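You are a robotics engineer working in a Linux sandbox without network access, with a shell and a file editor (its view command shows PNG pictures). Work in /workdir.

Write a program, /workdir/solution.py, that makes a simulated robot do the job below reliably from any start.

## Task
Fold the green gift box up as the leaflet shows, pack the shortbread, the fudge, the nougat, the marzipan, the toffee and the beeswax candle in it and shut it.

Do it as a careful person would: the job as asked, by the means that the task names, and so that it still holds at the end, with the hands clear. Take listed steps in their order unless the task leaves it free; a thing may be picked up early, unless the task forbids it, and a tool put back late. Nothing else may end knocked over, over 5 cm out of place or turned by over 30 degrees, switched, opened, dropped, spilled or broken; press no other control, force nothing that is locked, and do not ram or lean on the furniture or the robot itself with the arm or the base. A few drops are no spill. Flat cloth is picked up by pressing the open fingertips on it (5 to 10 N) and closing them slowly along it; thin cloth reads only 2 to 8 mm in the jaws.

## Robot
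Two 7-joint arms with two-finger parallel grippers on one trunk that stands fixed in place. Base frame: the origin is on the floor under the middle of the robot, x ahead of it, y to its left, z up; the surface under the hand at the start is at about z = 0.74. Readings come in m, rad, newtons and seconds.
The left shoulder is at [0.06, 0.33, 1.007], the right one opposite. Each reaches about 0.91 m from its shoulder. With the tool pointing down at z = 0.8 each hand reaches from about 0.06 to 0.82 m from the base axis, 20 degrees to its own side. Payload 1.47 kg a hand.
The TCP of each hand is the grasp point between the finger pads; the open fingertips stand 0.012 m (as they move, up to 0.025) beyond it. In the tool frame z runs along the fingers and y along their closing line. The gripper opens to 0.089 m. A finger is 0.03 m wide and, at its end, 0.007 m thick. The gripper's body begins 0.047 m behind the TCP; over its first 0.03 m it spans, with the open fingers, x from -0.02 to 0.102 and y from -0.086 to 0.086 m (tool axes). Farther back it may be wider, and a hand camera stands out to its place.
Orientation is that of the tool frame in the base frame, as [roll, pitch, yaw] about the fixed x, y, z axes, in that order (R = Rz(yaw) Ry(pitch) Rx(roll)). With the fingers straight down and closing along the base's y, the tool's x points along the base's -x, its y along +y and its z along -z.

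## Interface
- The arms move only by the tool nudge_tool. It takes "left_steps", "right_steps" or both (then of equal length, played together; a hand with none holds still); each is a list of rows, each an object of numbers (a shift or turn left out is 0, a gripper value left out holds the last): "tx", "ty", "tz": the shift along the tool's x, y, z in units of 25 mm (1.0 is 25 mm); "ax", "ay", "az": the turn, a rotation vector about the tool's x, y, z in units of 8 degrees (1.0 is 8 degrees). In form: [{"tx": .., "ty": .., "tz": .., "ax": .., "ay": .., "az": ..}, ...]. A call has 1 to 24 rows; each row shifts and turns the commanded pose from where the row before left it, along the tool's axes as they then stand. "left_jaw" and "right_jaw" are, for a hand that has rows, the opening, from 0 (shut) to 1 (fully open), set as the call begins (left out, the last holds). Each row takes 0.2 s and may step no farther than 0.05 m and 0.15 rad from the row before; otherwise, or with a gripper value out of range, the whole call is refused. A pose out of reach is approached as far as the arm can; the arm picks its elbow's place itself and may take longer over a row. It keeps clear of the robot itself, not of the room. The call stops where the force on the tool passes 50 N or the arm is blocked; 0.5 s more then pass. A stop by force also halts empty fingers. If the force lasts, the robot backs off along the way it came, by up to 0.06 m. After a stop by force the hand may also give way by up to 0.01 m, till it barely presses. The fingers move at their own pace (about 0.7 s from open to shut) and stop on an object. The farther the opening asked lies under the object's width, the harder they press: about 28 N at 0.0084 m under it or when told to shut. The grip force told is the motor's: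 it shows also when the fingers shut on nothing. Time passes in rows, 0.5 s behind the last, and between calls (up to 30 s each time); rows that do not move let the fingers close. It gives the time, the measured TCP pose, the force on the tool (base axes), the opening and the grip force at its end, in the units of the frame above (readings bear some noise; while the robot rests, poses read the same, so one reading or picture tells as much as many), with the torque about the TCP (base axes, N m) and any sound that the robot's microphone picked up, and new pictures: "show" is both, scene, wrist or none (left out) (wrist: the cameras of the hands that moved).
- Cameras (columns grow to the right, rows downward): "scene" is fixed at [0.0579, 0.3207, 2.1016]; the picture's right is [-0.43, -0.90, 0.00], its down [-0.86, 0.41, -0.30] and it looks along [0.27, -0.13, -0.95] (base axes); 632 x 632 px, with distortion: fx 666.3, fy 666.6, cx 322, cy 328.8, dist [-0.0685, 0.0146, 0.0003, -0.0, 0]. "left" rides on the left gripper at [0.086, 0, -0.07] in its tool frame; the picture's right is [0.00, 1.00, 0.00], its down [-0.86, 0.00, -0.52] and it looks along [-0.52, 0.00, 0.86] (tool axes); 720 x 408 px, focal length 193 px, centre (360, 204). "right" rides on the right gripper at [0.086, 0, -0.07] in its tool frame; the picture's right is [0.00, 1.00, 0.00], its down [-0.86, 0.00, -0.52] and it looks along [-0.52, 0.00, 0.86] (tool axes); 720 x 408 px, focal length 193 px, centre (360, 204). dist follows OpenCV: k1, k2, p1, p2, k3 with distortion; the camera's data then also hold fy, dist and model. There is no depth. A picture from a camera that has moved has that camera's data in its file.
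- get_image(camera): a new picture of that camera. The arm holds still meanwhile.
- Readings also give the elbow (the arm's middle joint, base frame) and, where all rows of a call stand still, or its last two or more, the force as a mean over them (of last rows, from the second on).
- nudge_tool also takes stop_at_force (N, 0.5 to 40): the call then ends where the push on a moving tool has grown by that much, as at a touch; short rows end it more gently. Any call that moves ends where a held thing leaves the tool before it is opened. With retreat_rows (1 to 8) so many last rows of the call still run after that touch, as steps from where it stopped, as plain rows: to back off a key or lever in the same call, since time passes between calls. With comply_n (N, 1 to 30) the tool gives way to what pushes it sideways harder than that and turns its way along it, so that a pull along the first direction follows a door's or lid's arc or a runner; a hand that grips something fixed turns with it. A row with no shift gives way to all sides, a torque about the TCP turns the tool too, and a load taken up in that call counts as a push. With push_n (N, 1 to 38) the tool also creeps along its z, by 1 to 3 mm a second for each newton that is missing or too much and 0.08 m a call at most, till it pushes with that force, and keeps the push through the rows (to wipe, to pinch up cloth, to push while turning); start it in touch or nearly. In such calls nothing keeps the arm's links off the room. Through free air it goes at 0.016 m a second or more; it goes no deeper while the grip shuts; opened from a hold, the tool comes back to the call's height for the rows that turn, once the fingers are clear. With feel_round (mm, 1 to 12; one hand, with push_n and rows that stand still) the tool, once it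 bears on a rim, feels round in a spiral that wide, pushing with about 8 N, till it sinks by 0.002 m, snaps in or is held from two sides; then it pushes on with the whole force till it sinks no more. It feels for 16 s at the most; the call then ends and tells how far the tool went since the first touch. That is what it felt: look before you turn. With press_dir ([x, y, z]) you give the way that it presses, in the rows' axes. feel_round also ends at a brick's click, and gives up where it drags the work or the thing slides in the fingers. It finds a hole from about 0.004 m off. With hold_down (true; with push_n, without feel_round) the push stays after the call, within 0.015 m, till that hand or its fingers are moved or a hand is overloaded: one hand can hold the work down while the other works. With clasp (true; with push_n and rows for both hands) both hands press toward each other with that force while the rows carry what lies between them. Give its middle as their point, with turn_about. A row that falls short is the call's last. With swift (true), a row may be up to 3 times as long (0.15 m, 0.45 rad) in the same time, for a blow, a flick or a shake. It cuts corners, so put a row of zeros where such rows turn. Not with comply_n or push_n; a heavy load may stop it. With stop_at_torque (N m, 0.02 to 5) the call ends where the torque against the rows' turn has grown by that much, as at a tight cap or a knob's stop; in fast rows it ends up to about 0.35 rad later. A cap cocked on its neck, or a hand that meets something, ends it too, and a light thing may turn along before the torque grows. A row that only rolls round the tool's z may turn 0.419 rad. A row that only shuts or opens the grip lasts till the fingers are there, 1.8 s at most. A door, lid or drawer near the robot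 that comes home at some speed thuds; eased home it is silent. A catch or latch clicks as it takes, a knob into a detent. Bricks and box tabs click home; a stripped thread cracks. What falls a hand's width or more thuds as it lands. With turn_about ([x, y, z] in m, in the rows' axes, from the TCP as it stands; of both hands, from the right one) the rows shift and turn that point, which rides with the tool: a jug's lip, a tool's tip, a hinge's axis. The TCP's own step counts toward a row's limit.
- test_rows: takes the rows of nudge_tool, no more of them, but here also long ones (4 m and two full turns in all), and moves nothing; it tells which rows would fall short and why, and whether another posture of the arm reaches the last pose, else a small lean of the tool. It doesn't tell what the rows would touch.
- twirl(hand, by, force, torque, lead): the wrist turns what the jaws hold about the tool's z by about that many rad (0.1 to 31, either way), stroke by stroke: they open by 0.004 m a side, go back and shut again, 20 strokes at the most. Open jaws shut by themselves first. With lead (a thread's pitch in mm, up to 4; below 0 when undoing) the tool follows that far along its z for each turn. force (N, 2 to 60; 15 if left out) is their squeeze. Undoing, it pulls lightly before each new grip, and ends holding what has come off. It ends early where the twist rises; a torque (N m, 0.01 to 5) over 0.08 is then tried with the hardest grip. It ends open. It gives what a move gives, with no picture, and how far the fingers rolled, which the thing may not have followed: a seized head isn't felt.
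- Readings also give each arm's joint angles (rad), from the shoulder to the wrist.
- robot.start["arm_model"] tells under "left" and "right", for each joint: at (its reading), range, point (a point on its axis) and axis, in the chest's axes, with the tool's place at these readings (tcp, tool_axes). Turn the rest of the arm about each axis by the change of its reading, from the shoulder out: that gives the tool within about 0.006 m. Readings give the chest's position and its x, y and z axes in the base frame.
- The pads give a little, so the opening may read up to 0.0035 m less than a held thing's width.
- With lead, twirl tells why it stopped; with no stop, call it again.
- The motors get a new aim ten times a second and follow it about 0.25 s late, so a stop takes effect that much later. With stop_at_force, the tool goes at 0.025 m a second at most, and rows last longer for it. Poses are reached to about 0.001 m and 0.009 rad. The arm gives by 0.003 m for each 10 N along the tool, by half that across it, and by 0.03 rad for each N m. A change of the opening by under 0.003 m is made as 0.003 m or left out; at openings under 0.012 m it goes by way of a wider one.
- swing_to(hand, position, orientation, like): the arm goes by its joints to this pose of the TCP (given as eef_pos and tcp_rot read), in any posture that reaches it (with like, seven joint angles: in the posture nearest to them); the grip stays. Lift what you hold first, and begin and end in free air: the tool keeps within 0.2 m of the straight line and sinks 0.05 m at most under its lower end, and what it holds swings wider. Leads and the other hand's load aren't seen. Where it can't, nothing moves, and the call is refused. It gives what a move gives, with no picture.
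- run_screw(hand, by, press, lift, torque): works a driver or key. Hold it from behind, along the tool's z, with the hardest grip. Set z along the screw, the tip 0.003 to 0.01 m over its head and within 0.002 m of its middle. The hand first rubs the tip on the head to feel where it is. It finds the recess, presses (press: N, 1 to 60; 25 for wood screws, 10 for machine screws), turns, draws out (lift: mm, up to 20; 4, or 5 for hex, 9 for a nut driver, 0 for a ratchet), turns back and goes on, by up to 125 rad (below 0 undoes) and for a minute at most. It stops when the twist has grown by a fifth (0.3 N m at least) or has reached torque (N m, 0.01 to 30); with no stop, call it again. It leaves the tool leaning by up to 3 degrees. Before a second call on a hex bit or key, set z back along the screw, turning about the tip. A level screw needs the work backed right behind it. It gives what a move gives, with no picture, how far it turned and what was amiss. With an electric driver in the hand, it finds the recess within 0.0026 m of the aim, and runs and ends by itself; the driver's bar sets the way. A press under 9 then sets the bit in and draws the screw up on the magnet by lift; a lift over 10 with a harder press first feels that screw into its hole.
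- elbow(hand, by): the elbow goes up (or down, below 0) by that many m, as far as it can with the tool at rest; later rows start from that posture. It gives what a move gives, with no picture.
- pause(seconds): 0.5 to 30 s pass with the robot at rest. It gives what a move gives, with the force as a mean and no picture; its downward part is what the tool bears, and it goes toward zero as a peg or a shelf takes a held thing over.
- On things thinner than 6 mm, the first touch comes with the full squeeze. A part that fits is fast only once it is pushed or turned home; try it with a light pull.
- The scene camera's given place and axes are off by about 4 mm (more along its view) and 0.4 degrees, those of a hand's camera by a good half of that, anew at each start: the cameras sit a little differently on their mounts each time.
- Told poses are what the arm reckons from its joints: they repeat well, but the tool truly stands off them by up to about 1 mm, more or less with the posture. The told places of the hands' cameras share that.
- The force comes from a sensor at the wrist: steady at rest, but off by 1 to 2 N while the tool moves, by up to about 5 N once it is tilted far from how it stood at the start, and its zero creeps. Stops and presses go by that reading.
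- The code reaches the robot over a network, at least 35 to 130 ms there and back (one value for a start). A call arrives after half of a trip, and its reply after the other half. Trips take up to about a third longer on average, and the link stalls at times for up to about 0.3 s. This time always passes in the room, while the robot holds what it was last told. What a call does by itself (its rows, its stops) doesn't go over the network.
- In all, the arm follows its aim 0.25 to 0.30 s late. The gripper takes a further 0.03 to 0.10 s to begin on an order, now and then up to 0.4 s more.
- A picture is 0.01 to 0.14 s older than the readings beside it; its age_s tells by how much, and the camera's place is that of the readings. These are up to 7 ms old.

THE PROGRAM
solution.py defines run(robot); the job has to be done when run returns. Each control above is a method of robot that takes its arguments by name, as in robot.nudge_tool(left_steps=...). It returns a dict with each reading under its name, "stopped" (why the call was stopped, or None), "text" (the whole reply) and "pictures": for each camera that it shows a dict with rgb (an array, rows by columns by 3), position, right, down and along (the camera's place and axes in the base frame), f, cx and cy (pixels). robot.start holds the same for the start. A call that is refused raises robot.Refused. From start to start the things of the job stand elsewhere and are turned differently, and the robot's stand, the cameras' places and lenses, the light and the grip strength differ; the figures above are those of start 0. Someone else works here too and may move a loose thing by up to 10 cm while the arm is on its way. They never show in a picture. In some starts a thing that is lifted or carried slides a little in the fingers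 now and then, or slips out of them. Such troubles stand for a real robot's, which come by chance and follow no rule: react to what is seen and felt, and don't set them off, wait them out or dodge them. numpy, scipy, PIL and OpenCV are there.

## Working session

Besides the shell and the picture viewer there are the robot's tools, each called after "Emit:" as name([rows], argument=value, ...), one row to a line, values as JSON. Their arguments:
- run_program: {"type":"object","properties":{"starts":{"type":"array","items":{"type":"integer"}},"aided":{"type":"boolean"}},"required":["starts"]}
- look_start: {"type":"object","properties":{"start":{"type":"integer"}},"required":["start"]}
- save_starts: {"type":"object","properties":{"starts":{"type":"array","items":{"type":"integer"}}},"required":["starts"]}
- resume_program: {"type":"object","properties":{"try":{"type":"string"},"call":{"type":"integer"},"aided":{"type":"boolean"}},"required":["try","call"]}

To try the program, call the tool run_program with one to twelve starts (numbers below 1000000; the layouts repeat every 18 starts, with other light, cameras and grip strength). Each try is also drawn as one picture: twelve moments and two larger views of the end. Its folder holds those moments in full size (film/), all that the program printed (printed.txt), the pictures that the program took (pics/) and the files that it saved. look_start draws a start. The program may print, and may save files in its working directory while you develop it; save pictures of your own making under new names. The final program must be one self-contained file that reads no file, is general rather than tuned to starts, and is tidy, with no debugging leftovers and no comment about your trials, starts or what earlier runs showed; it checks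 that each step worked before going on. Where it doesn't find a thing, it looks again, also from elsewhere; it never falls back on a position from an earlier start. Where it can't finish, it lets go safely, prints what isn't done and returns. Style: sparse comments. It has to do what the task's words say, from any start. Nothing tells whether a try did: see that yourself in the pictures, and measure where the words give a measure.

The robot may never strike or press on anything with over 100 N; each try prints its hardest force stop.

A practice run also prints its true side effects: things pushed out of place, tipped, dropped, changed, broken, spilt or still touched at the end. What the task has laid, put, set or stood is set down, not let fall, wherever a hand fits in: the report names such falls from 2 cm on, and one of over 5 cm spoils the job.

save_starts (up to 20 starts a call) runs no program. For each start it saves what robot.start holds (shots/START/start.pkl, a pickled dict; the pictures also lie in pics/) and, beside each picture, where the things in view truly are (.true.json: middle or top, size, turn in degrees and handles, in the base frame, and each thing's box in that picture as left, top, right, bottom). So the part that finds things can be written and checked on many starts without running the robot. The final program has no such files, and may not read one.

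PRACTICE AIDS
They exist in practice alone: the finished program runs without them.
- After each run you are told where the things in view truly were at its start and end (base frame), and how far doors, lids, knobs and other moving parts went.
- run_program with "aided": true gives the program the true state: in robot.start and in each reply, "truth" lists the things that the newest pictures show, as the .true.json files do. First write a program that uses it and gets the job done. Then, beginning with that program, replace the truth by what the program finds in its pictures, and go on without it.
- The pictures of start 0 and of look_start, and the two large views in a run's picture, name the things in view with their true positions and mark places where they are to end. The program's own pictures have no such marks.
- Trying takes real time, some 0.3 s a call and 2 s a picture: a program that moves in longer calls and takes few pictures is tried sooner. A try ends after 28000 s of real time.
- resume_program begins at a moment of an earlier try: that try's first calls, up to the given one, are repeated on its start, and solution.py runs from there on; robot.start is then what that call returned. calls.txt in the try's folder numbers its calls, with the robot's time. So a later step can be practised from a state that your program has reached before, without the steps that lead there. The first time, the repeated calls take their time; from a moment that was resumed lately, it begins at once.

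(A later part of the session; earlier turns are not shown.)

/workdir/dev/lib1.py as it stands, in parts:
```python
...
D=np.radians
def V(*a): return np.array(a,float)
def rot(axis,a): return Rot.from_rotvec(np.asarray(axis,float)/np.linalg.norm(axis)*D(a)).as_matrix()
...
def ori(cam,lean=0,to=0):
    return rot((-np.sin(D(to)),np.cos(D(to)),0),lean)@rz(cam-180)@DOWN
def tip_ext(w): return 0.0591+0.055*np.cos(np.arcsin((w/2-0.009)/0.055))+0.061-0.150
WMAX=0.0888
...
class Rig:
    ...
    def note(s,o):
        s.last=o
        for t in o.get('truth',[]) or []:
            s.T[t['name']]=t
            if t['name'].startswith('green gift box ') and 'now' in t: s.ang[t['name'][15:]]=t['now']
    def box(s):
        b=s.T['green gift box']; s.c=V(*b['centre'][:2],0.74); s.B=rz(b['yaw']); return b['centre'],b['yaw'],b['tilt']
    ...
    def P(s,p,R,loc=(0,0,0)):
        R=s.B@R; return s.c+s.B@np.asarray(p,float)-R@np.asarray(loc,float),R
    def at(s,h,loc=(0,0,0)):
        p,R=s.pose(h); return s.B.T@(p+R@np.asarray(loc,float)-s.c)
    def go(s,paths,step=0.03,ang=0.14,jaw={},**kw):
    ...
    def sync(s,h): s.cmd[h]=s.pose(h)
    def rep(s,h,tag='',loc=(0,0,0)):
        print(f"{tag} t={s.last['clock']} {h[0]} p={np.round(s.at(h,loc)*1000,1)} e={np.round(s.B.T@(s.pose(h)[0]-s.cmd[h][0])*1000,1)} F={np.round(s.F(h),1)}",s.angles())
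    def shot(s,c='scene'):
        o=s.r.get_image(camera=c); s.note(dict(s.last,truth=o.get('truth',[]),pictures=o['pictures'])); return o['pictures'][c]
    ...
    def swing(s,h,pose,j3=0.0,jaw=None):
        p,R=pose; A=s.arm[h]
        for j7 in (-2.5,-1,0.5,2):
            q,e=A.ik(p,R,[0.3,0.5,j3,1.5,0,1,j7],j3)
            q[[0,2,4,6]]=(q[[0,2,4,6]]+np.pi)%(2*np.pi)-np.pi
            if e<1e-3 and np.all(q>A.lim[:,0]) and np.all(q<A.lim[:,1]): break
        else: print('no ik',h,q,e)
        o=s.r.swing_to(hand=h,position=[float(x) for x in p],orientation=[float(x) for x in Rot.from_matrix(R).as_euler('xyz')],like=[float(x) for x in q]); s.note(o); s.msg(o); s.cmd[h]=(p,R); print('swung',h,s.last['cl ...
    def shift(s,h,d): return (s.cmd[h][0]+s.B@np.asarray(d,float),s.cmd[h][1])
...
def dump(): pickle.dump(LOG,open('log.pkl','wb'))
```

```bash
cd /workdir && cat > dev/e9.py <<'EOF'
def hold(g,h,p,R,lat):
    loc=(0,0,0.025)
    g.go({h:[g.P(p+V(0,0,0.009),R,loc)]},step=0.045,jaw={h:0})
    g.go({h:[g.P(p+V(*lat,-0.011),R,loc)]},step=0.005); g.rep(h,'hold',loc)
def side(g,h,sg,R0,v,w,tilt,var):
    R=rot((0,1,0),tilt*sg)@R0
    sy=np.sign((R[:,1]@V(sg,0,0)))
    pad=lambda w: V(0,sy*w/2,tip_ext(w))
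    loc=pad(w); H=0.0965; L=0.049
    g.go({h:[g.P(V(sg*(H+L+0.004),v,0.005),R,loc)]},step=0.045,jaw={h:w}); F0=g.F(h)
    p=V(sg*(H+L+0.004),v,-0.0007+0.007*np.sin(D(tilt-3))); g.go({h:[g.P(p,R,loc)]},step=0.003); g.rep(h,'floor',loc)
    N=14
    for k in range(8):
        F=g.F(h)-F0
        p=p+V(-sg*(0.006 if k==0 else np.clip((N-sg*F[0])*0.00035,0.001,0.003)),0,0.0003*(k>0)*np.clip(F[2]-1.5,-1,3)); g.go({h:[g.P(p,R,loc)]},step=0.003); g.rep(h,'in',loc)
        if sg*(g.F(h)-F0)[0]>N-1.5: break
    p0=p.copy()
    def arc(a): return p0+V(-sg*L*(1-np.cos(D(a))),0,L*np.sin(D(a))-0.010*max(0,(a-15)/35)**1.5)
    if var=='press':
        d=R.T@V(-sg,0,0)
        try:
            for a0,a1 in ((0,15),(15,30),(30,42),(42,55)):
                q0=g.cmd[h][0]
                g.go({h:[(q0+g.B@(arc(a)-arc(a0)),g.cmd[h][1]) for a in np.linspace(a0,a1,7)[1:]]},push_n=14,press_dir=[float(x) for x in d]); g.rep(h,f'a{a1}',loc); g.shot(h); g.rep(h,'',loc)
        except g.r.Refused as e: print('refused',e); var='pos'
    if var!='press':
        for a0,a1 in ((0,15),(15,30),(30,42),(42,55)):
            g.go({h:[g.P(arc(a),R,loc) for a in np.linspace(a0,a1,5)[1:]]},show='wrist'); g.rep(h,f'a{a1}',loc)
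    z=0.028
    def push(a): return V(sg*(H+0.0015/np.sin(D(a))+(z-0.0015)/np.tan(D(a))),v,z) if a>=90 else V(sg*(H+L*np.cos(D(a))+0.001),v,np.clip(L*np.sin(D(a))-0.012,0.01,z))
    g.go({h:[g.P(push(a),R,loc) for a in (70,80,90)]},step=0.006,show='wrist'); g.rep(h,'90',loc)
    loc=pad(0.035); R=rot((0,1,0),15*sg)@R0
    g.go({h:[g.P(push(50),R,loc)]},step=0.004,jaw={h:0.035},show='wrist'); g.rep(h,'rel',loc)
    return push,R,loc
def run(robot):
    g=Rig(robot); c=g.box()[0]
    var={0.4:('pos',WMAX,3),0.393:('press',WMAX,3),0.367:('pos',0.055,5)}[round(c[0],3)]
    Rl=ori(90,25,90); Rr=ori(270)
    g.swing('left',g.P(V(0.055,0.0,0.09),Rl,(0,0,0.025)))
    g.swing('right',g.P(V(-0.115,-0.015,0.08),Rr))
    hold(g,'left',V(0.055,0.0,0.003),Rl,(-0.009,0))
    h='right'
    push,R,loc=side(g,h,-1,Rr,-0.015,var[1],var[2],var[0])
    for a in (105,115,125):
        g.go({h:[g.P(push(a),R,loc)]},step=0.008,show='wrist'); g.rep(h,f'to {a}',loc)
        g.go({h:[g.P(push(a-12),R,loc)]},step=0.008,show='wrist'); g.rep(h,f'  back',loc)
        g.go({h:[g.P(push(70),R,loc)]},step=0.008,show='wrist'); g.rep(h,'rel',loc)
    g.note(robot.pause(seconds=5)); g.shot(h); g.rep(h,'later',loc); print(g.box()); dump()
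EOF
cat dev/lib1.py dev/kin.py dev/e9.py > solution.py
```

```text
(no output)
```

Emit:
run_program(starts=[17,4,10], aided=true)

```text
start 17: the program ran to its end; ended at 53 s after 30 calls; force stops 0; side effects: gift box is still touched; picture: runs/014_start17/film.png
truly, at the start (base frame, m): green gift box middle [0.4, 0.229, 0.741], turned 2.0 degrees; shortbread middle [0.398, -0.234, 0.75], turned 108.0 degrees; green gift box inside top [0.4, 0.23, 0.743], turned 2.0 degrees; fudge middle [0.319, -0.107, 0.75], turned -61.0 degrees; nougat middle [0.514, -0.124, 0.75], turned 62.0 degrees; marzipan middle [0.348, -0.012, 0.749], turned 172.0 degrees; toffee middle [0.322, -0.212, 0.749], turned 161.0 degrees; beeswax candle middle [0.395, -0.095, 0.75], turned 140.0 degrees; green gift box front wall middle [0.404, 0.128, 0.741], turned to -0.0 degrees (shut 90.0, open 0.0); green gift box wall top middle [0.405, 0.101, 0.741], turned to -0.0 degrees (shut 90.0, open 0.0); green gift box inner wall middle [0.406, 0.074, 0.741], turned to -0.0 degrees (shut 90.0, open 0.0); green gift box right front ear middle [0.525, 0.131, 0.741], turned to -0.0 degrees (shut 90.0, open 0.0); green gift box right side middle [0.521, 0.233, 0.741], turned to 0.0 degrees (shut 90.0, open 0.0); green gift box left front ear middle [0.284, 0.122, 0.741], turned to -0.0 degrees (shut 90.0, open 0.0); orange flat plug middle [0.433, -0.292, 0.745], turned -89.0 degrees; green gift box left side middle [0.28, 0.224, 0.741], turned to -0.0 degrees (shut 90.0, open 0.0)
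truly, at the end (base frame, m): green gift box middle [0.404, 0.23, 0.741], turned 2.0 degrees; shortbread middle [0.398, -0.234, 0.75], turned 108.0 degrees; green gift box inside top [0.404, 0.231, 0.743], turned 2.0 degrees; fudge middle [0.319, -0.107, 0.75], turned -61.0 degrees; nougat middle [0.514, -0.124, 0.75], turned 62.0 degrees; marzipan middle [0.348, -0.012, 0.749], turned 172.0 degrees; toffee middle [0.322, -0.212, 0.749], turned 161.0 degrees; beeswax candle middle [0.395, -0.095, 0.75], turned 140.0 degrees; green gift box left side middle [0.298, 0.226, 0.764], turned to 66.3 degrees (shut 90.0, open 0.0); green gift box right side middle [0.525, 0.234, 0.742], turned to 0.0 degrees (shut 90.0, open 0.0); green gift box left front ear middle [0.302, 0.124, 0.763], turned to -0.6 degrees (shut 90.0, open 0.0); green gift box back wall middle [0.401, 0.33, 0.742], turned to 0.0 degrees (shut 90.0, open 0.0); green gift box right back ear middle [0.521, 0.334, 0.742], turned to 0.0 degrees (shut 90.0, open 0.0); green gift box left back ear middle [0.295, 0.326, 0.763], turned to -0.6 degrees (shut 90.0, open 0.0); green gift box front wall middle [0.408, 0.129, 0.742], turned to 0.0 degrees (shut 90.0, open 0.0); green gift box right front ear middle [0.528, 0.132, 0.742], turned to 0.0 degrees (shut 90.0, open 0.0)
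truly, parts that move: green gift box front wall turns from 90 (shut) to 0 (open) degrees: -0 at the start, -0 to -0 on the way, 0 at the end; green gift box wall top turns from 90 (shut) to 0 (open) degrees: -0 at the start, -0 to -0 on the way, -0 at the end; green gift box inner wall turns from 90 (shut) to 0 (open) degrees: -0 at the start, -0 to -0 on the way, -0 at the end; green gift box right front ear turns from 90 (shut) to 0 (open) degrees: -0 at the start, -0 to -0 on the way, 0 at the end; green gift box right side turns from 90 (shut) to 0 (open) degrees: 0 at the start, 0 to 0 on the way, 0 at the end; green gift box left front ear turns from 90 (shut) to 0 (open) degrees: -0 at the start, -0.6 to -0 on the way, -0.6 at the end; green gift box left side turns from 90 (shut) to 0 (open) degrees: -0 at the start, -0 to 111.3 on the way, 66.3 at the end; green gift box back wall turns from 90 (shut) to 0 (open) degrees: -0 at the start, -0 to -0 on the way, 0 at the end
6, 0.017, 0.864, 2.702]
hold t=14.9 l p=[53.1  0.1  7.8] e=[ 6.8 -0.  15.8] F=[-3.9  1.1 34.1] {}
floor t=17.9 r p=[-149.9  -14.9    0.3] e=[-0.3 -0.   0.8] F=[-0.6  0.1  1.6] {}
in t=18.9 r p=[-143.7  -15.     0.1] e=[-0.1 -0.1  0.5] F=[-1.7  0.1  2.2] {}
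in t=19.9 r p=[-143.5  -15.     0.2] e=[-2.9  0.1  0.2] F=[-4.8 -0.4  3.1] {}
in t=20.9 r p=[-143.4  -15.     0.1] e=[-5.7  0.3 -0.6] F=[-7.2 -1.4  4.2] {}
in t=21.9 r p=[-143.5  -14.9    0.2] e=[-8.2  0.6 -1.4] F=[-10.6  -1.8   2.9] {}
in t=22.7 r p=[-143.4  -14.9    0.2] e=[-9.4  0.7 -1.7] F=[-12.   -2.5   3.3] {}
in t=23.5 r p=[-143.2  -14.9    0.2] e=[-10.2   0.7  -2.3] F=[-12.2  -1.1   2.8] {}
in t=24.3 r p=[-142.7  -14.9    0.1] e=[-10.7   0.6  -2.8] F=[-12.9  -1.7   2.1] {}
a15 t=25.7 r p=[-140.1  -15.4   10.7] e=[-9.9  0.2 -4.8] F=[-11.9  -0.1  -1.2] {'ls': 12.7}
a30 t=27.1 r p=[-136.2  -15.4   20.9] e=[-10.8   0.2  -3.7] F=[-13.3  -1.9   1.3] {'ls': 25.8}
a42 t=28.6 r p=[-131.5  -15.1   27.9] e=[-12.1   0.6  -1.3] F=[-15.3  -3.8   5.8] {'ls': 36.0}
a55 t=30.0 r p=[-124.   -14.3   35.5] e=[-12.7   1.5   3.8] F=[-17.7  -6.4  13.1] {'ls': 47.7}
90 t=31.6 r p=[-105.2  -13.1   45.8] e=[-6.7  2.8 16. ] F=[-13.6 -10.4  28.5] {'ls': 72.3}
rel t=36.5 r p=[-128.8  -15.    25.5] e=[ 0.2 -0.1 -0.1] F=[-0.2 -0.1 -0.1] {'ls': 66.3, 'lfe': -0.6, 'lbe': -0.6}
to 105 t=38.1 r p=[-91.3 -14.9  28.5] e=[-0.3  0.   0.5] F=[-1.8  0.4  0.9] {'ls': 92.4, 'lfe': -0.6, 'lbe': -0.6}
  back t=38.9 r p=[-96.  -15.8  28.2] e=[ 0.6 -0.8  0.2] F=[-1.2  0.1 -0.9] {'ls': 82.7, 'lfe': -0.6, 'lbe': -0.6}
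rel t=40.1 r p=[-113.9  -15.6   28.7] e=[ 0.4 -0.7  0.7] F=[-0.1 -0.1 -0.2] {'ls': 66.3, 'lfe': -0.6, 'lbe': -0.6}
to 115 t=41.6 r p=[-86.1 -14.8  28.8] e=[-0.2  0.1  0.8] F=[-2.7  0.7  1.4] {'ls': 102.3, 'lfe': -0.6, 'lbe': -0.6}
  back t=42.4 r p=[-91.4 -14.6  29.1] e=[0.6 0.3 1.1] F=[-1.7  0.2  0.9] {'ls': 92.6, 'lfe': -0.6, 'lbe': -0.6}
rel t=43.6 r p=[-113.5  -15.1   28.5] e=[ 0.8 -0.2  0.5] F=[-0.  -0.1 -0.2] {'ls': 66.3, 'lfe': -0.6, 'lbe': -0.6}
to 125 t=45.3 r p=[-81.7 -14.5  27.9] e=[-1.8  0.5 -0.1] F=[-3.8  0.1 -0.1] {'ls': 111.3, 'lfe': -0.6, 'lbe': -0.6}
  back t=46.1 r p=[-86.6 -14.8  28.6] e=[0.3 0.1 0.6] F=[-1.9  0.3  1.3] {'ls': 102.2, 'lfe': -0.6, 'lbe': -0.6}
rel t=47.5 r p=[-113.4  -14.8   29. ] e=[0.9 0.1 1. ] F=[-0.1 -0.2  0.2] {'ls': 66.3, 'lfe': -0.6, 'lbe': -0.6}
later t=53.1 r p=[-113.7  -14.7   28.5] e=[0.6 0.2 0.5] F=[-0.2 -0.3  0. ] {'ls': 66.3, 'lfe': -0.6, 'lbe': -0.6}
([0.404, 0.23, 0.741], 2.0, 0)

start 4: the program ran to its end; ended at 55 s after 34 calls; force stops 0; side effects: gift box is still touched; gift box left side is still touched; picture: runs/014_start4/film.png
truly, at the start (base frame, m): green gift box middle [0.393, 0.248, 0.741], turned -6.0 degrees; shortbread middle [0.273, -0.192, 0.75], turned 72.0 degrees; green gift box inside top [0.394, 0.249, 0.743], turned -6.0 degrees; fudge middle [0.299, -0.007, 0.75], turned -24.0 degrees; nougat middle [0.394, -0.115, 0.75], turned 68.0 degrees; marzipan middle [0.299, -0.088, 0.749], turned -65.0 degrees; toffee middle [0.389, -0.196, 0.749], turned -166.0 degrees; beeswax candle middle [0.446, -0.025, 0.75], turned 1.0 degrees; green gift box front wall middle [0.384, 0.147, 0.741], turned to -0.0 degrees (shut 90.0, open 0.0); green gift box wall top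 middle [0.381, 0.12, 0.741], turned to -0.0 degrees (shut 90.0, open 0.0); green gift box right front ear middle [0.504, 0.134, 0.741], turned to -0.0 degrees (shut 90.0, open 0.0); brushroll leaflet middle [0.645, -0.111, 0.873], turned 87.0 degrees; green gift box inner wall middle [0.378, 0.093, 0.741], turned to -0.0 degrees (shut 90.0, open 0.0); green gift box right side middle [0.514, 0.236, 0.741], turned to 0.0 degrees (shut 90.0, open 0.0); orange flat plug middle [0.401, -0.261, 0.745], turned -93.0 degrees; green gift box left front ear middle [0.264, 0.157, 0.741], turned to -0.0 degrees (shut 90.0, open 0.0)
truly, at the end (base frame, m): green gift box middle [0.398, 0.249, 0.741], turned -6.0 degrees; shortbread middle [0.273, -0.192, 0.75], turned 72.0 degrees; green gift box inside top [0.398, 0.251, 0.743], turned -6.0 degrees; fudge middle [0.299, -0.007, 0.75], turned -24.0 degrees; nougat middle [0.394, -0.115, 0.75], turned 68.0 degrees; marzipan middle [0.299, -0.088, 0.749], turned -65.0 degrees; toffee middle [0.389, -0.196, 0.749], turned -166.0 degrees; beeswax candle middle [0.446, -0.025, 0.75], turned 1.0 degrees; green gift box left side middle [0.296, 0.26, 0.765], turned to 74.3 degrees (shut 90.0, open 0.0); green gift box right side middle [0.518, 0.237, 0.742], turned to 0.0 degrees (shut 90.0, open 0.0); green gift box left front ear middle [0.285, 0.158, 0.764], turned to -1.0 degrees (shut 90.0, open 0.0); green gift box back wall middle [0.408, 0.35, 0.742], turned to 0.0 degrees (shut 90.0, open 0.0); green gift box right back ear middle [0.528, 0.337, 0.742], turned to 0.0 degrees (shut 90.0, open 0.0); green gift box left back ear middle [0.305, 0.359, 0.764], turned to -1.0 degrees (shut 90.0, open 0.0); green gift box front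 wall middle [0.388, 0.149, 0.742], turned to 0.0 degrees (shut 90.0, open 0.0); green gift box right front ear middle [0.508, 0.135, 0.742], turned to 0.0 degrees (shut 90.0, open 0.0)
truly, parts that move: green gift box front wall turns from 90 (shut) to 0 (open) degrees: -0 at the start, -0 to -0 on the way, 0 at the end; green gift box wall top turns from 90 (shut) to 0 (open) degrees: -0 at the start, -0 to -0 on the way, -0 at the end; green gift box right front ear turns from 90 (shut) to 0 (open) degrees: -0 at the start, -0 to -0 on the way, 0 at the end; green gift box inner wall turns from 90 (shut) to 0 (open) degrees: -0 at the start, -0 to -0 on the way, -0 at the end; green gift box right side turns from 90 (shut) to 0 (open) degrees: 0 at the start, 0 to 0 on the way, 0 at the end; green gift box left front ear turns from 90 (shut) to 0 (open) degrees: -0 at the start, -1 to -0 on the way, -1 at the end; green gift box back wall turns from 90 (shut) to 0 (open) degrees: -0 at the start, -0 to -0 on the way, 0 at the end; green gift box right back ear turns from 90 (shut) to 0 (open) degrees: 0 at the start, 0 to 0 on the way, 0 at the end
.2 -0.2  0.9] F=[-3.6 -0.2  2.2] {}
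in t=20.2 r p=[-143.6  -15.3    0.6] e=[-6.  -0.   0.5] F=[-6.8 -1.4  2.9] {}
in t=21.1 r p=[-143.5  -15.3    0.6] e=[-8.3  0.2  0. ] F=[-9.6 -2.   2.2] {}
in t=21.9 r p=[-143.5  -15.3    0.5] e=[-9.8  0.2 -0.2] F=[-10.5  -1.    2. ] {}
in t=22.8 r p=[-143.   -15.2    0.5] e=[-10.6   0.3  -0.5] F=[-11.8  -1.4   2.1] {}
in t=23.6 r p=[-142.8  -15.3    0.4] e=[-11.4   0.3  -0.7] F=[-13.   -1.3   1.3] {}
a15 t=25.4 r p=[-140.5  -15.6   10.6] e=[0. 0. 0.] F=[-13.3  -1.2  -0.7] {'ls': 12.5}
 t=25.4 r p=[-140.5  -15.6   10.6] e=[0. 0. 0.] F=[-13.3  -1.2  -0.7] {'ls': 12.5}
a30 t=27.4 r p=[-136.4  -15.6   21.2] e=[0. 0. 0.] F=[-13.9  -3.1   1.9] {'ls': 25.8}
 t=27.4 r p=[-136.4  -15.6   21.2] e=[0. 0. 0.] F=[-13.9  -3.1   1.9] {'ls': 25.9}
a42 t=29.3 r p=[-131.4  -15.3   28.7] e=[0. 0. 0.] F=[-14.4  -4.2   5.3] {'ls': 36.4}
 t=29.3 r p=[-131.4  -15.3   28.7] e=[0. 0. 0.] F=[-14.4  -4.2   5.3] {'ls': 36.4}
a55 t=31.2 r p=[-128.   -14.9   32.7] e=[0. 0. 0.] F=[-15.9  -5.3   9.2] {'ls': 42.6}
 t=31.2 r p=[-128.   -14.9   32.7] e=[0. 0. 0.] F=[-15.9  -5.3   9.2] {'ls': 42.7}
90 t=33.4 r p=[-85.8 -16.1  26.8] e=[12.  -1.4 -0.7] F=[-3.6 -1.5  2.6] {'ls': 103.6}
rel t=37.6 r p=[-115.1  -14.9   21.7] e=[13.1 -0.1 -3.6] F=[-0.4  0.1  0. ] {'ls': 70.0, 'lfe': -1.0, 'lbe': -1.0}
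to 105 t=39.2 r p=[-80.2 -15.7  24.3] e=[10.1 -0.8 -3.5] F=[-4.   0.5 -0.4] {'ls': 116.8, 'lfe': -1.0, 'lbe': -1.0}
  back t=40.1 r p=[-83.  -15.5  25.5] e=[12.9 -0.7 -2.2] F=[-1.9 -1.   1.7] {'ls': 110.3, 'lfe': -1.0, 'lbe': -1.0}
rel t=41.3 r p=[-99.9 -15.4  24.6] e=[13.6 -0.6 -3.1] F=[-0.2  0.3 -0.2] {'ls': 74.0, 'lfe': -1.0, 'lbe': -1.0}
to 115 t=42.8 r p=[-74.7 -15.4  25.6] e=[10.5 -0.6 -2.2] F=[-4.5 -0.4  0. ] {'ls': 125.5, 'lfe': -1.0, 'lbe': -1.0}
  back t=43.6 r p=[-77.8 -15.3  27. ] e=[13.4 -0.6 -0.7] F=[-1.7 -0.5  2.3] {'ls': 119.4, 'lfe': -1.0, 'lbe': -1.0}
rel t=44.9 r p=[-100.2  -15.6   24.7] e=[13.3 -0.8 -3. ] F=[-0.4  0.2 -0.4] {'ls': 73.4, 'lfe': -1.0, 'lbe': -1.0}
to 125 t=46.5 r p=[-68.1 -15.1  26.2] e=[11.1 -0.3 -1.6] F=[-4.1  0.2  0.9] {'ls': 134.4, 'lfe': -1.0, 'lbe': -1.0}
  back t=47.4 r p=[-71.9 -15.   27.3] e=[14.3 -0.3 -0.4] F=[-1.1 -0.3  2.9] {'ls': 128.3, 'lfe': -1.0, 'lbe': -1.0}
rel t=48.9 r p=[-99.8 -15.6  24.8] e=[13.7 -0.8 -2.9] F=[-0.6  0.3 -0.4] {'ls': 74.2, 'lfe': -1.0, 'lbe': -1.0}
later t=54.5 r p=[-99.7 -15.6  24.8] e=[13.8 -0.8 -2.9] F=[-1.2  0.2 -0.2] {'ls': 74.3, 'lfe': -1.0, 'lbe': -1.0}
([0.398, 0.249, 0.741], -6.0, 0)

start 10: the program ran to its end; ended at 52 s after 30 calls; force stops 0; side effects: gift box is still touched; gift box left side is still touched; picture: runs/014_start10/film.png
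truly, at the start (base frame, m): green gift box middle [0.367, 0.178, 0.741], turned -4.0 degrees; shortbread middle [0.367, -0.261, 0.75], turned 132.0 degrees; green gift box inside top [0.368, 0.18, 0.743], turned -4.0 degrees; fudge middle [0.27, -0.115, 0.75], turned 99.0 degrees; nougat middle [0.416, -0.073, 0.75], turned -156.0 degrees; marzipan middle [0.339, -0.072, 0.749], turned -76.0 degrees; toffee middle [0.464, -0.201, 0.749], turned 78.0 degrees; beeswax candle middle [0.246, -0.261, 0.75], turned -135.0 degrees; green gift box right side middle [0.488, 0.169, 0.741], turned to 0.0 degrees (shut 90.0, open 0.0); green gift box right front ear middle [0.48, 0.067, 0.741], turned to -0.0 degrees (shut 90.0, open 0.0); green gift box front wall middle [0.36, 0.077, 0.741], turned to -0.0 degrees (shut 90.0, open 0.0); green gift box wall top middle [0.358, 0.05, 0.741], turned to -0.0 degrees (shut 90.0, open 0.0); green gift box inner wall middle [0.357, 0.023, 0.741], turned to 0.0 degrees (shut 90.0, open 0.0); gift box leaflet middle [0.658, 0.259, 0.873], turned -86.0 degrees; green gift box right back ear middle [0.495, 0.269, 0.741], turned to 0.0 degrees (shut 90.0, open 0.0); orange flat plug middle [0.412, -0.351, 0.745], turned -91.0 degrees
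truly, at the end (base frame, m): green gift box middle [0.374, 0.18, 0.741], turned -5.0 degrees; shortbread middle [0.367, -0.261, 0.75], turned 132.0 degrees; green gift box inside top [0.374, 0.181, 0.743], turned -5.0 degrees; fudge middle [0.27, -0.115, 0.75], turned 99.0 degrees; nougat middle [0.416, -0.073, 0.75], turned -156.0 degrees; marzipan middle [0.339, -0.072, 0.749], turned -76.0 degrees; toffee middle [0.464, -0.201, 0.749], turned 78.0 degrees; beeswax candle middle [0.246, -0.261, 0.75], turned -135.0 degrees; green gift box left side middle [0.264, 0.189, 0.762], turned to 57.0 degrees (shut 90.0, open 0.0); green gift box right side middle [0.494, 0.17, 0.742], turned to 0.0 degrees (shut 90.0, open 0.0); green gift box left front ear middle [0.256, 0.087, 0.762], turned to -0.0 degrees (shut 90.0, open 0.0); green gift box back wall middle [0.382, 0.28, 0.742], turned to 0.0 degrees (shut 90.0, open 0.0); green gift box right back ear middle [0.502, 0.27, 0.742], turned to 0.0 degrees (shut 90.0, open 0.0); green gift box left back ear middle [0.273, 0.289, 0.762], turned to 0.0 degrees (shut 90.0, open 0.0); green gift box front wall middle [0.365, 0.079, 0.742], turned to 0.1 degrees (shut 90.0, open 0.0); green gift box right front ear middle [0.485, 0.068, 0.742], turned to 0.0 degrees (shut 90.0, open 0.0)
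truly, parts that move: green gift box right side turns from 90 (shut) to 0 (open) degrees: 0 at the start, 0 to 0 on the way, 0 at the end; green gift box right front ear turns from 90 (shut) to 0 (open) degrees: -0 at the start, -0 to -0 on the way, 0 at the end; green gift box front wall turns from 90 (shut) to 0 (open) degrees: -0 at the start, -0 to 0.1 on the way, 0.1 at the end; green gift box wall top turns from 90 (shut) to 0 (open) degrees: -0 at the start, -0 to -0 on the way, -0 at the end; green gift box inner wall turns from 90 (shut) to 0 (open) degrees: 0 at the start, 0 to 0 on the way, 0 at the end; green gift box right back ear turns from 90 (shut) to 0 (open) degrees: 0 at the start, 0 to 0 on the way, 0 at the end; green gift box back wall turns from 90 (shut) to 0 (open) degrees: -0 at the start, -0 to -0 on the way, 0 at the end; green gift box left side turns from 90 (shut) to 0 (open) degrees: -0 at the start, -0 to 104.9 on the way, 57 at the end
swung left 5.0 [0.271, -0.089, -0.065, 2.543, 0.658, 0.738, 1.203]
swung right 11.9 [1.225, 0.408, -0.021, 1.951, 0.012, 0.782, 2.838]
hold t=14.5 l p=[53.3  0.1  7.7] e=[ 6.9  0.  15.7] F=[-2.7 -0.2 34.5] {}
floor t=16.6 r p=[-149.9  -15.1    0.4] e=[-0.3 -0.   0.8] F=[-0.6 -0.6  2.5] {}
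in t=17.6 r p=[-145.5  -15.3    0.4] e=[-1.9 -0.2  0.7] F=[-1.8 -0.2  2.7] {}
in t=18.6 r p=[-143.   -15.     0.3] e=[-2.3  0.1  0.3] F=[-3.5 -0.   2.5] {}
in t=19.6 r p=[-142.6  -15.     0.2] e=[-4.9  0.1 -0.2] F=[-5.8 -0.8  1.6] {}
in t=20.4 r p=[-141.7  -15.     0. ] e=[-6.7  0.2 -0.5] F=[-9.7 -0.8  1.7] {}
in t=21.3 r p=[-141.5  -15.    -0.1] e=[-7.9  0.2 -0.7] F=[-10.3  -1.3   2.3] {}
in t=22.3 r p=[-141.1  -15.2   -0.1] e=[-8.6  0.1 -1. ] F=[-11.5  -0.4   0.3] {}
in t=23.1 r p=[-140.6  -15.3   -0.3] e=[-9.1 -0.  -0.9] F=[-12.9  -2.4   3.3] {}
a15 t=24.5 r p=[-138.9  -15.7   10.5] e=[-9.1 -0.5 -2.7] F=[-12.   -0.1  -1.2] {'ls': 12.9}
a30 t=26.0 r p=[-134.9  -16.    20.3] e=[-10.   -0.6  -1.9] F=[-12.3  -1.4   0.9] {'ls': 25.5}
a42 t=27.4 r p=[-130.5  -15.9   26.6] e=[-11.5  -0.5  -0.2] F=[-15.   -3.9   4.8] {'ls': 34.1}
a55 t=28.8 r p=[-124.3  -14.8   31.9] e=[-13.4   0.5   3. ] F=[-17.9  -7.1  10.9] {'ls': 43.2}
90 t=31.0 r p=[-111.2  -13.2   40.5] e=[-12.3   2.3  11.6] F=[-18.8 -10.8  24.2] {'ls': 60.0}
rel t=34.5 r p=[-131.8  -15.4   25. ] e=[-2.6 -0.3 -0.6] F=[-2.9 -1.3  0.7] {'ls': 30.6}
to 105 t=36.2 r p=[-103.5  -12.9   45.7] e=[-11.6   2.5  17.3] F=[-17.8 -16.1  34.1] {'ls': 69.9}
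  back t=37.5 r p=[-97.7 -15.2  27.9] e=[-1.  -0.2 -0.1] F=[-2.7 -0.1  0.3] {'ls': 75.6}
rel t=38.8 r p=[-114.3  -15.1   28.3] e=[-0.  -0.2  0.3] F=[-0.8 -0.1 -0.3] {'ls': 55.9}
to 115 t=40.2 r p=[-87.9 -14.9  29.1] e=[-1.9  0.1  1.1] F=[-4.6 -1.6  2.3] {'ls': 94.4}
  back t=41.0 r p=[-93.  -14.7  28.6] e=[-1.   0.2  0.6] F=[-3.  -1.2  1.5] {'ls': 84.8}
rel t=42.2 r p=[-114.2  -15.7   27.7] e=[ 0.  -0.8 -0.3] F=[-0.5 -0.7 -0.7] {'ls': 56.2}
to 125 t=43.9 r p=[-82.5 -15.   28.4] e=[-2.5 -0.   0.4] F=[-4.9 -1.1  0.9] {'ls': 104.9}
  back t=44.7 r p=[-87.5 -14.7  28.9] e=[-0.5  0.2  0.9] F=[-2.9 -0.1  1.1] {'ls': 95.9}
rel t=46.1 r p=[-113.7  -15.6   28.3] e=[ 0.5 -0.7  0.3] F=[-0.3 -0.2 -0.1] {'ls': 57.0}
later t=51.8 r p=[-113.7  -15.7   28.4] e=[ 0.5 -0.7  0.4] F=[-0.6 -0.8 -0.2] {'ls': 57.0}
([0.374, 0.18, 0.741], -5.0, 0)
```

```bash
cd /workdir; for d in $(ls -d runs/* | tail -3); do echo == $d; cat $d/printed.txt | cut -c1-170; done
```

```text
== runs/014_start10
swung left 5.0 [0.271, -0.089, -0.065, 2.543, 0.658, 0.738, 1.203]
swung right 11.9 [1.225, 0.408, -0.021, 1.951, 0.012, 0.782, 2.838]
hold t=14.5 l p=[53.3  0.1  7.7] e=[ 6.9  0.  15.7] F=[-2.7 -0.2 34.5] {}
floor t=16.6 r p=[-149.9  -15.1    0.4] e=[-0.3 -0.   0.8] F=[-0.6 -0.6  2.5] {}
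in t=17.6 r p=[-145.5  -15.3    0.4] e=[-1.9 -0.2  0.7] F=[-1.8 -0.2  2.7] {}
in t=18.6 r p=[-143.   -15.     0.3] e=[-2.3  0.1  0.3] F=[-3.5 -0.   2.5] {}
in t=19.6 r p=[-142.6  -15.     0.2] e=[-4.9  0.1 -0.2] F=[-5.8 -0.8  1.6] {}
in t=20.4 r p=[-141.7  -15.     0. ] e=[-6.7  0.2 -0.5] F=[-9.7 -0.8  1.7] {}
in t=21.3 r p=[-141.5  -15.    -0.1] e=[-7.9  0.2 -0.7] F=[-10.3  -1.3   2.3] {}
in t=22.3 r p=[-141.1  -15.2   -0.1] e=[-8.6  0.1 -1. ] F=[-11.5  -0.4   0.3] {}
in t=23.1 r p=[-140.6  -15.3   -0.3] e=[-9.1 -0.  -0.9] F=[-12.9  -2.4   3.3] {}
a15 t=24.5 r p=[-138.9  -15.7   10.5] e=[-9.1 -0.5 -2.7] F=[-12.   -0.1  -1.2] {'ls': 12.9}
a30 t=26.0 r p=[-134.9  -16.    20.3] e=[-10.   -0.6  -1.9] F=[-12.3  -1.4   0.9] {'ls': 25.5}
a42 t=27.4 r p=[-130.5  -15.9   26.6] e=[-11.5  -0.5  -0.2] F=[-15.   -3.9   4.8] {'ls': 34.1}
a55 t=28.8 r p=[-124.3  -14.8   31.9] e=[-13.4   0.5   3. ] F=[-17.9  -7.1  10.9] {'ls': 43.2}
90 t=31.0 r p=[-111.2  -13.2   40.5] e=[-12.3   2.3  11.6] F=[-18.8 -10.8  24.2] {'ls': 60.0}
rel t=34.5 r p=[-131.8  -15.4   25. ] e=[-2.6 -0.3 -0.6] F=[-2.9 -1.3  0.7] {'ls': 30.6}
to 105 t=36.2 r p=[-103.5  -12.9   45.7] e=[-11.6   2.5  17.3] F=[-17.8 -16.1  34.1] {'ls': 69.9}
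  back t=37.5 r p=[-97.7 -15.2  27.9] e=[-1.  -0.2 -0.1] F=[-2.7 -0.1  0.3] {'ls': 75.6}
rel t=38.8 r p=[-114.3  -15.1   28.3] e=[-0.  -0.2  0.3] F=[-0.8 -0.1 -0.3] {'ls': 55.9}
to 115 t=40.2 r p=[-87.9 -14.9  29.1] e=[-1.9  0.1  1.1] F=[-4.6 -1.6  2.3] {'ls': 94.4}
  back t=41.0 r p=[-93.  -14.7  28.6] e=[-1.   0.2  0.6] F=[-3.  -1.2  1.5] {'ls': 84.8}
rel t=42.2 r p=[-114.2  -15.7   27.7] e=[ 0.  -0.8 -0.3] F=[-0.5 -0.7 -0.7] {'ls': 56.2}
to 125 t=43.9 r p=[-82.5 -15.   28.4] e=[-2.5 -0.   0.4] F=[-4.9 -1.1  0.9] {'ls': 104.9}
  back t=44.7 r p=[-87.5 -14.7  28.9] e=[-0.5  0.2  0.9] F=[-2.9 -0.1  1.1] {'ls': 95.9}
rel t=46.1 r p=[-113.7  -15.6   28.3] e=[ 0.5 -0.7  0.3] F=[-0.3 -0.2 -0.1] {'ls': 57.0}
later t=51.8 r p=[-113.7  -15.7   28.4] e=[ 0.5 -0.7  0.4] F=[-0.6 -0.8 -0.2] {'ls': 57.0}
([0.374, 0.18, 0.741], -5.0, 0)
== runs/014_start17
swung left 5.0 [0.258, -0.031, -0.215, 2.475, 0.634, 0.773, 1.169]
swung right 11.7 [1.197, 0.55, -0.026, 1.726, 0.017, 0.864, 2.702]
hold t=14.9 l p=[53.1  0.1  7.8] e=[ 6.8 -0.  15.8] F=[-3.9  1.1 34.1] {}
floor t=17.9 r p=[-149.9  -14.9    0.3] e=[-0.3 -0.   0.8] F=[-0.6  0.1  1.6] {}
in t=18.9 r p=[-143.7  -15.     0.1] e=[-0.1 -0.1  0.5] F=[-1.7  0.1  2.2] {}
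in t=19.9 r p=[-143.5  -15.     0.2] e=[-2.9  0.1  0.2] F=[-4.8 -0.4  3.1] {}
in t=20.9 r p=[-143.4  -15.     0.1] e=[-5.7  0.3 -0.6] F=[-7.2 -1.4  4.2] {}
in t=21.9 r p=[-143.5  -14.9    0.2] e=[-8.2  0.6 -1.4] F=[-10.6  -1.8   2.9] {}
in t=22.7 r p=[-143.4  -14.9    0.2] e=[-9.4  0.7 -1.7] F=[-12.   -2.5   3.3] {}
in t=23.5 r p=[-143.2  -14.9    0.2] e=[-10.2   0.7  -2.3] F=[-12.2  -1.1   2.8] {}
in t=24.3 r p=[-142.7  -14.9    0.1] e=[-10.7   0.6  -2.8] F=[-12.9  -1.7   2.1] {}
a15 t=25.7 r p=[-140.1  -15.4   10.7] e=[-9.9  0.2 -4.8] F=[-11.9  -0.1  -1.2] {'ls': 12.7}
a30 t=27.1 r p=[-136.2  -15.4   20.9] e=[-10.8   0.2  -3.7] F=[-13.3  -1.9   1.3] {'ls': 25.8}
a42 t=28.6 r p=[-131.5  -15.1   27.9] e=[-12.1   0.6  -1.3] F=[-15.3  -3.8   5.8] {'ls': 36.0}
a55 t=30.0 r p=[-124.   -14.3   35.5] e=[-12.7   1.5   3.8] F=[-17.7  -6.4  13.1] {'ls': 47.7}
90 t=31.6 r p=[-105.2  -13.1   45.8] e=[-6.7  2.8 16. ] F=[-13.6 -10.4  28.5] {'ls': 72.3}
rel t=36.5 r p=[-128.8  -15.    25.5] e=[ 0.2 -0.1 -0.1] F=[-0.2 -0.1 -0.1] {'ls': 66.3, 'lfe': -0.6, 'lbe': -0.6}
to 105 t=38.1 r p=[-91.3 -14.9  28.5] e=[-0.3  0.   0.5] F=[-1.8  0.4  0.9] {'ls': 92.4, 'lfe': -0.6, 'lbe': -0.6}
  back t=38.9 r p=[-96.  -15.8  28.2] e=[ 0.6 -0.8  0.2] F=[-1.2  0.1 -0.9] {'ls': 82.7, 'lfe': -0.6, 'lbe': -0.6}
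rel t=40.1 r p=[-113.9  -15.6   28.7] e=[ 0.4 -0.7  0.7] F=[-0.1 -0.1 -0.2] {'ls': 66.3, 'lfe': -0.6, 'lbe': -0.6}
to 115 t=41.6 r p=[-86.1 -14.8  28.8] e=[-0.2  0.1  0.8] F=[-2.7  0.7  1.4] {'ls': 102.3, 'lfe': -0.6, 'lbe': -0.6}
  back t=42.4 r p=[-91.4 -14.6  29.1] e=[0.6 0.3 1.1] F=[-1.7  0.2  0.9] {'ls': 92.6, 'lfe': -0.6, 'lbe': -0.6}
rel t=43.6 r p=[-113.5  -15.1   28.5] e=[ 0.8 -0.2  0.5] F=[-0.  -0.1 -0.2] {'ls': 66.3, 'lfe': -0.6, 'lbe': -0.6}
to 125 t=45.3 r p=[-81.7 -14.5  27.9] e=[-1.8  0.5 -0.1] F=[-3.8  0.1 -0.1] {'ls': 111.3, 'lfe': -0.6, 'lbe': -0.6}
  back t=46.1 r p=[-86.6 -14.8  28.6] e=[0.3 0.1 0.6] F=[-1.9  0.3  1.3] {'ls': 102.2, 'lfe': -0.6, 'lbe': -0.6}
rel t=47.5 r p=[-113.4  -14.8   29. ] e=[0.9 0.1 1. ] F=[-0.1 -0.2  0.2] {'ls': 66.3, 'lfe': -0.6, 'lbe': -0.6}
later t=53.1 r p=[-113.7  -14.7   28.5] e=[0.6 0.2 0.5] F=[-0.2 -0.3  0. ] {'ls': 66.3, 'lfe': -0.6, 'lbe': -0.6}
([0.404, 0.23, 0.741], 2.0, 0)
== runs/014_start4
swung left 4.8 [0.208, -0.017, -0.202, 2.443, 0.583, 0.85, 1.051]
swung right 11.7 [1.215, 0.644, -0.003, 1.569, 0.0, 0.927, 2.889]
hold t=15.0 l p=[53.9  0.1  8.1] e=[ 7.5  0.2 16. ] F=[-1.8 -2.3 33.4] {}
floor t=17.1 r p=[-149.9  -15.7    0.8] e=[-0.3 -0.7  1.5] F=[-0.5 -0.9  2.4] {}
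in t=18.1 r p=[-144.5  -15.5    0.4] e=[-0.9 -0.5  1. ] F=[-1.4 -0.   2.2] {}
in t=19.2 r p=[-143.7  -15.3    0.6] e=[-3.2 -0.2  0.9] F=[-3.6 -0.2  2.2] {}
in t=20.2 r p=[-143.6  -15.3    0.6] e=[-6.  -0.   0.5] F=[-6.8 -1.4  2.9] {}
in t=21.1 r p=[-143.5  -15.3    0.6] e=[-8.3  0.2  0. ] F=[-9.6 -2.   2.2] {}
in t=21.9 r p=[-143.5  -15.3    0.5] e=[-9.8  0.2 -0.2] F=[-10.5  -1.    2. ] {}
in t=22.8 r p=[-143.   -15.2    0.5] e=[-10.6   0.3  -0.5] F=[-11.8  -1.4   2.1] {}
in t=23.6 r p=[-142.8  -15.3    0.4] e=[-11.4   0.3  -0.7] F=[-13.   -1.3   1.3] {}
a15 t=25.4 r p=[-140.5  -15.6   10.6] e=[0. 0. 0.] F=[-13.3  -1.2  -0.7] {'ls': 12.5}
 t=25.4 r p=[-140.5  -15.6   10.6] e=[0. 0. 0.] F=[-13.3  -1.2  -0.7] {'ls': 12.5}
a30 t=27.4 r p=[-136.4  -15.6   21.2] e=[0. 0. 0.] F=[-13.9  -3.1   1.9] {'ls': 25.8}
 t=27.4 r p=[-136.4  -15.6   21.2] e=[0. 0. 0.] F=[-13.9  -3.1   1.9] {'ls': 25.9}
a42 t=29.3 r p=[-131.4  -15.3   28.7] e=[0. 0. 0.] F=[-14.4  -4.2   5.3] {'ls': 36.4}
 t=29.3 r p=[-131.4  -15.3   28.7] e=[0. 0. 0.] F=[-14.4  -4.2   5.3] {'ls': 36.4}
a55 t=31.2 r p=[-128.   -14.9   32.7] e=[0. 0. 0.] F=[-15.9  -5.3   9.2] {'ls': 42.6}
 t=31.2 r p=[-128.   -14.9   32.7] e=[0. 0. 0.] F=[-15.9  -5.3   9.2] {'ls': 42.7}
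90 t=33.4 r p=[-85.8 -16.1  26.8] e=[12.  -1.4 -0.7] F=[-3.6 -1.5  2.6] {'ls': 103.6}
rel t=37.6 r p=[-115.1  -14.9   21.7] e=[13.1 -0.1 -3.6] F=[-0.4  0.1  0. ] {'ls': 70.0, 'lfe': -1.0, 'lbe': -1.0}
to 105 t=39.2 r p=[-80.2 -15.7  24.3] e=[10.1 -0.8 -3.5] F=[-4.   0.5 -0.4] {'ls': 116.8, 'lfe': -1.0, 'lbe': -1.0}
  back t=40.1 r p=[-83.  -15.5  25.5] e=[12.9 -0.7 -2.2] F=[-1.9 -1.   1.7] {'ls': 110.3, 'lfe': -1.0, 'lbe': -1.0}
rel t=41.3 r p=[-99.9 -15.4  24.6] e=[13.6 -0.6 -3.1] F=[-0.2  0.3 -0.2] {'ls': 74.0, 'lfe': -1.0, 'lbe': -1.0}
to 115 t=42.8 r p=[-74.7 -15.4  25.6] e=[10.5 -0.6 -2.2] F=[-4.5 -0.4  0. ] {'ls': 125.5, 'lfe': -1.0, 'lbe': -1.0}
  back t=43.6 r p=[-77.8 -15.3  27. ] e=[13.4 -0.6 -0.7] F=[-1.7 -0.5  2.3] {'ls': 119.4, 'lfe': -1.0, 'lbe': -1.0}
rel t=44.9 r p=[-100.2  -15.6   24.7] e=[13.3 -0.8 -3. ] F=[-0.4  0.2 -0.4] {'ls': 73.4, 'lfe': -1.0, 'lbe': -1.0}
to 125 t=46.5 r p=[-68.1 -15.1  26.2] e=[11.1 -0.3 -1.6] F=[-4.1  0.2  0.9] {'ls': 134.4, 'lfe': -1.0, 'lbe': -1.0}
  back t=47.4 r p=[-71.9 -15.   27.3] e=[14.3 -0.3 -0.4] F=[-1.1 -0.3  2.9] {'ls': 128.3, 'lfe': -1.0, 'lbe': -1.0}
rel t=48.9 r p=[-99.8 -15.6  24.8] e=[13.7 -0.8 -2.9] F=[-0.6  0.3 -0.4] {'ls': 74.2, 'lfe': -1.0, 'lbe': -1.0}
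later t=54.5 r p=[-99.7 -15.6  24.8] e=[13.8 -0.8 -2.9] F=[-1.2  0.2 -0.2] {'ls': 74.3, 'lfe': -1.0, 'lbe': -1.0}
([0.398, 0.249, 0.741], -6.0, 0)
```

```bash
cd /workdir && python3 - <<'EOF'
s=open('dev/lib1.py').read()
s=s.replace("LOG=[]\n","LOG=[]\n_f=open('log.txt','w')\ndef print(*a): _f.write(' '.join(str(x) for x in a)+'\\n'); _f.flush()\n")
open('dev/lib1.py','w').write(s)
EOF
cat > dev/e10.py <<'EOF'
H=0.0965; L=0.049
def hold(g,h,p,R,lat):
    loc=(0,0,0.025)
    g.go({h:[g.P(p+V(0,0,0.009),R,loc)]},step=0.045,jaw={h:0})
    g.go({h:[g.P(p+V(*lat,-0.011),R,loc)]},step=0.005); g.rep(h,'hold',loc)
def side(g,h,sg,R0,v,w,tilt):
    R=rot((0,1,0),tilt*sg)@R0
    sy=np.sign((R[:,1]@V(sg,0,0)))
    pad=lambda w: V(0,sy*w/2,tip_ext(w))
    loc=pad(w)
    g.go({h:[g.P(V(sg*(H+L+0.004),v,0.005),R,loc)]},step=0.045,jaw={h:w}); F0=g.F(h)
    p=V(sg*(H+L+0.004),v,-0.0007+0.007*np.sin(D(tilt-3))); g.go({h:[g.P(p,R,loc)]},step=0.003); g.rep(h,'floor',loc)
    dirn=lambda a:[float(x) for x in R.T@V(-sg*np.cos(D(a)),0,-np.sin(D(a)))]
    g.go({h:[g.P(p+V(-sg*0.006,0,0),R,loc)]},step=0.003); g.rep(h,'in',loc)
    g.go({h:[g.shift(h,(0,0,0.0004*k)) for k in range(1,6)]},push_n=13,press_dir=dirn(0)); g.rep(h,'in',loc)
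    p0=g.at(h,loc); hinge=p0-V(sg*L,0,0)
    rad=lambda a:V(sg*np.cos(D(a)),0,np.sin(D(a)))
    C=V(0.00085,0,0.0005)
    for a1 in (22,44,66,88):
        q=g.at(h,loc)-hinge; a0=np.degrees(np.arctan2(q[2],sg*q[0])); q0=g.cmd[h][0]
        path=[(q0+g.B@((L-C*12)*(rad(a)-rad(a0))),g.cmd[h][1]) for a in np.linspace(a0,a1,6)[1:]]
        g.go({h:path},push_n=12,press_dir=dirn((a0+a1)/2),show='wrist'); g.rep(h,f'a{a1}',loc)
    g.go({h:[g.shift(h,(0,0,0.012)),g.shift(h,(sg*0.01,0,0.025))]},step=0.005,show='wrist'); g.sync(h); g.rep(h,'up',loc)
    g.box()
    loc=pad(0.035); R=rot((0,1,0),15*sg)@R0
    out=V(sg*(H+0.05),v,0.022)
    g.go({h:[g.P(out+V(0,0,0.05),R,loc),g.P(out,R,loc)]},step=0.02,jaw={h:0.035},show='wrist'); g.rep(h,'behind',loc)
    def push(a,r=0.03): return g.P(V(sg*H,v,0.0015)+r*rad(a)+0.0015*rad(a-90),R,loc)
    def rel(tag):
        g.go({h:[push(70),g.P(out,R,loc)]},step=0.006,show='wrist'); g.rep(h,tag,loc)
    g.go({h:[push(a) for a in (60,80,100)]},step=0.008,show='wrist'); g.rep(h,'100',loc); rel('rel')
    g.go({h:[push(a) for a in (60,80,100)]},step=0.008,show='wrist'); g.rep(h,'100',loc)
    g.note(g.r.pause(seconds=15)); g.rep(h,'held',loc); rel('rel after hold')
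    g.go({h:[push(a) for a in (60,80,100,120,140)]},step=0.008,show='wrist'); g.rep(h,'140',loc)
    for a in (155,168,178):
        g.go({h:[push(a)]},step=0.004,show='wrist'); g.rep(h,f'{a}',loc)
    g.go({h:[g.shift(h,(0,0,-0.006))]},step=0.003,show='wrist'); g.rep(h,'press',loc)
    g.go({h:[push(a) for a in (160,140,120,100)]},step=0.008,show='wrist'); g.rep(h,'100',loc); rel('rel after flat')
    g.note(g.r.pause(seconds=5)); g.shot(h); g.rep(h,'later',loc)
def run(robot):
    g=Rig(robot); c=g.box()[0]
    Rl=ori(90,25,90); Rr=ori(270)
    g.swing('left',g.P(V(0.075,0.01,0.09),Rl,(0,0,0.025)))
    g.swing('right',g.P(V(-0.125,-0.015,0.08),Rr))
    hold(g,'left',V(0.075,0.01,0.003),Rl,(-0.009,0))
    side(g,'right',-1,Rr,-0.015,0.055,5)
    print(g.box()); dump()
EOF
cat dev/lib1.py dev/kin.py dev/e10.py > solution.py
```

```text
(no output)
```

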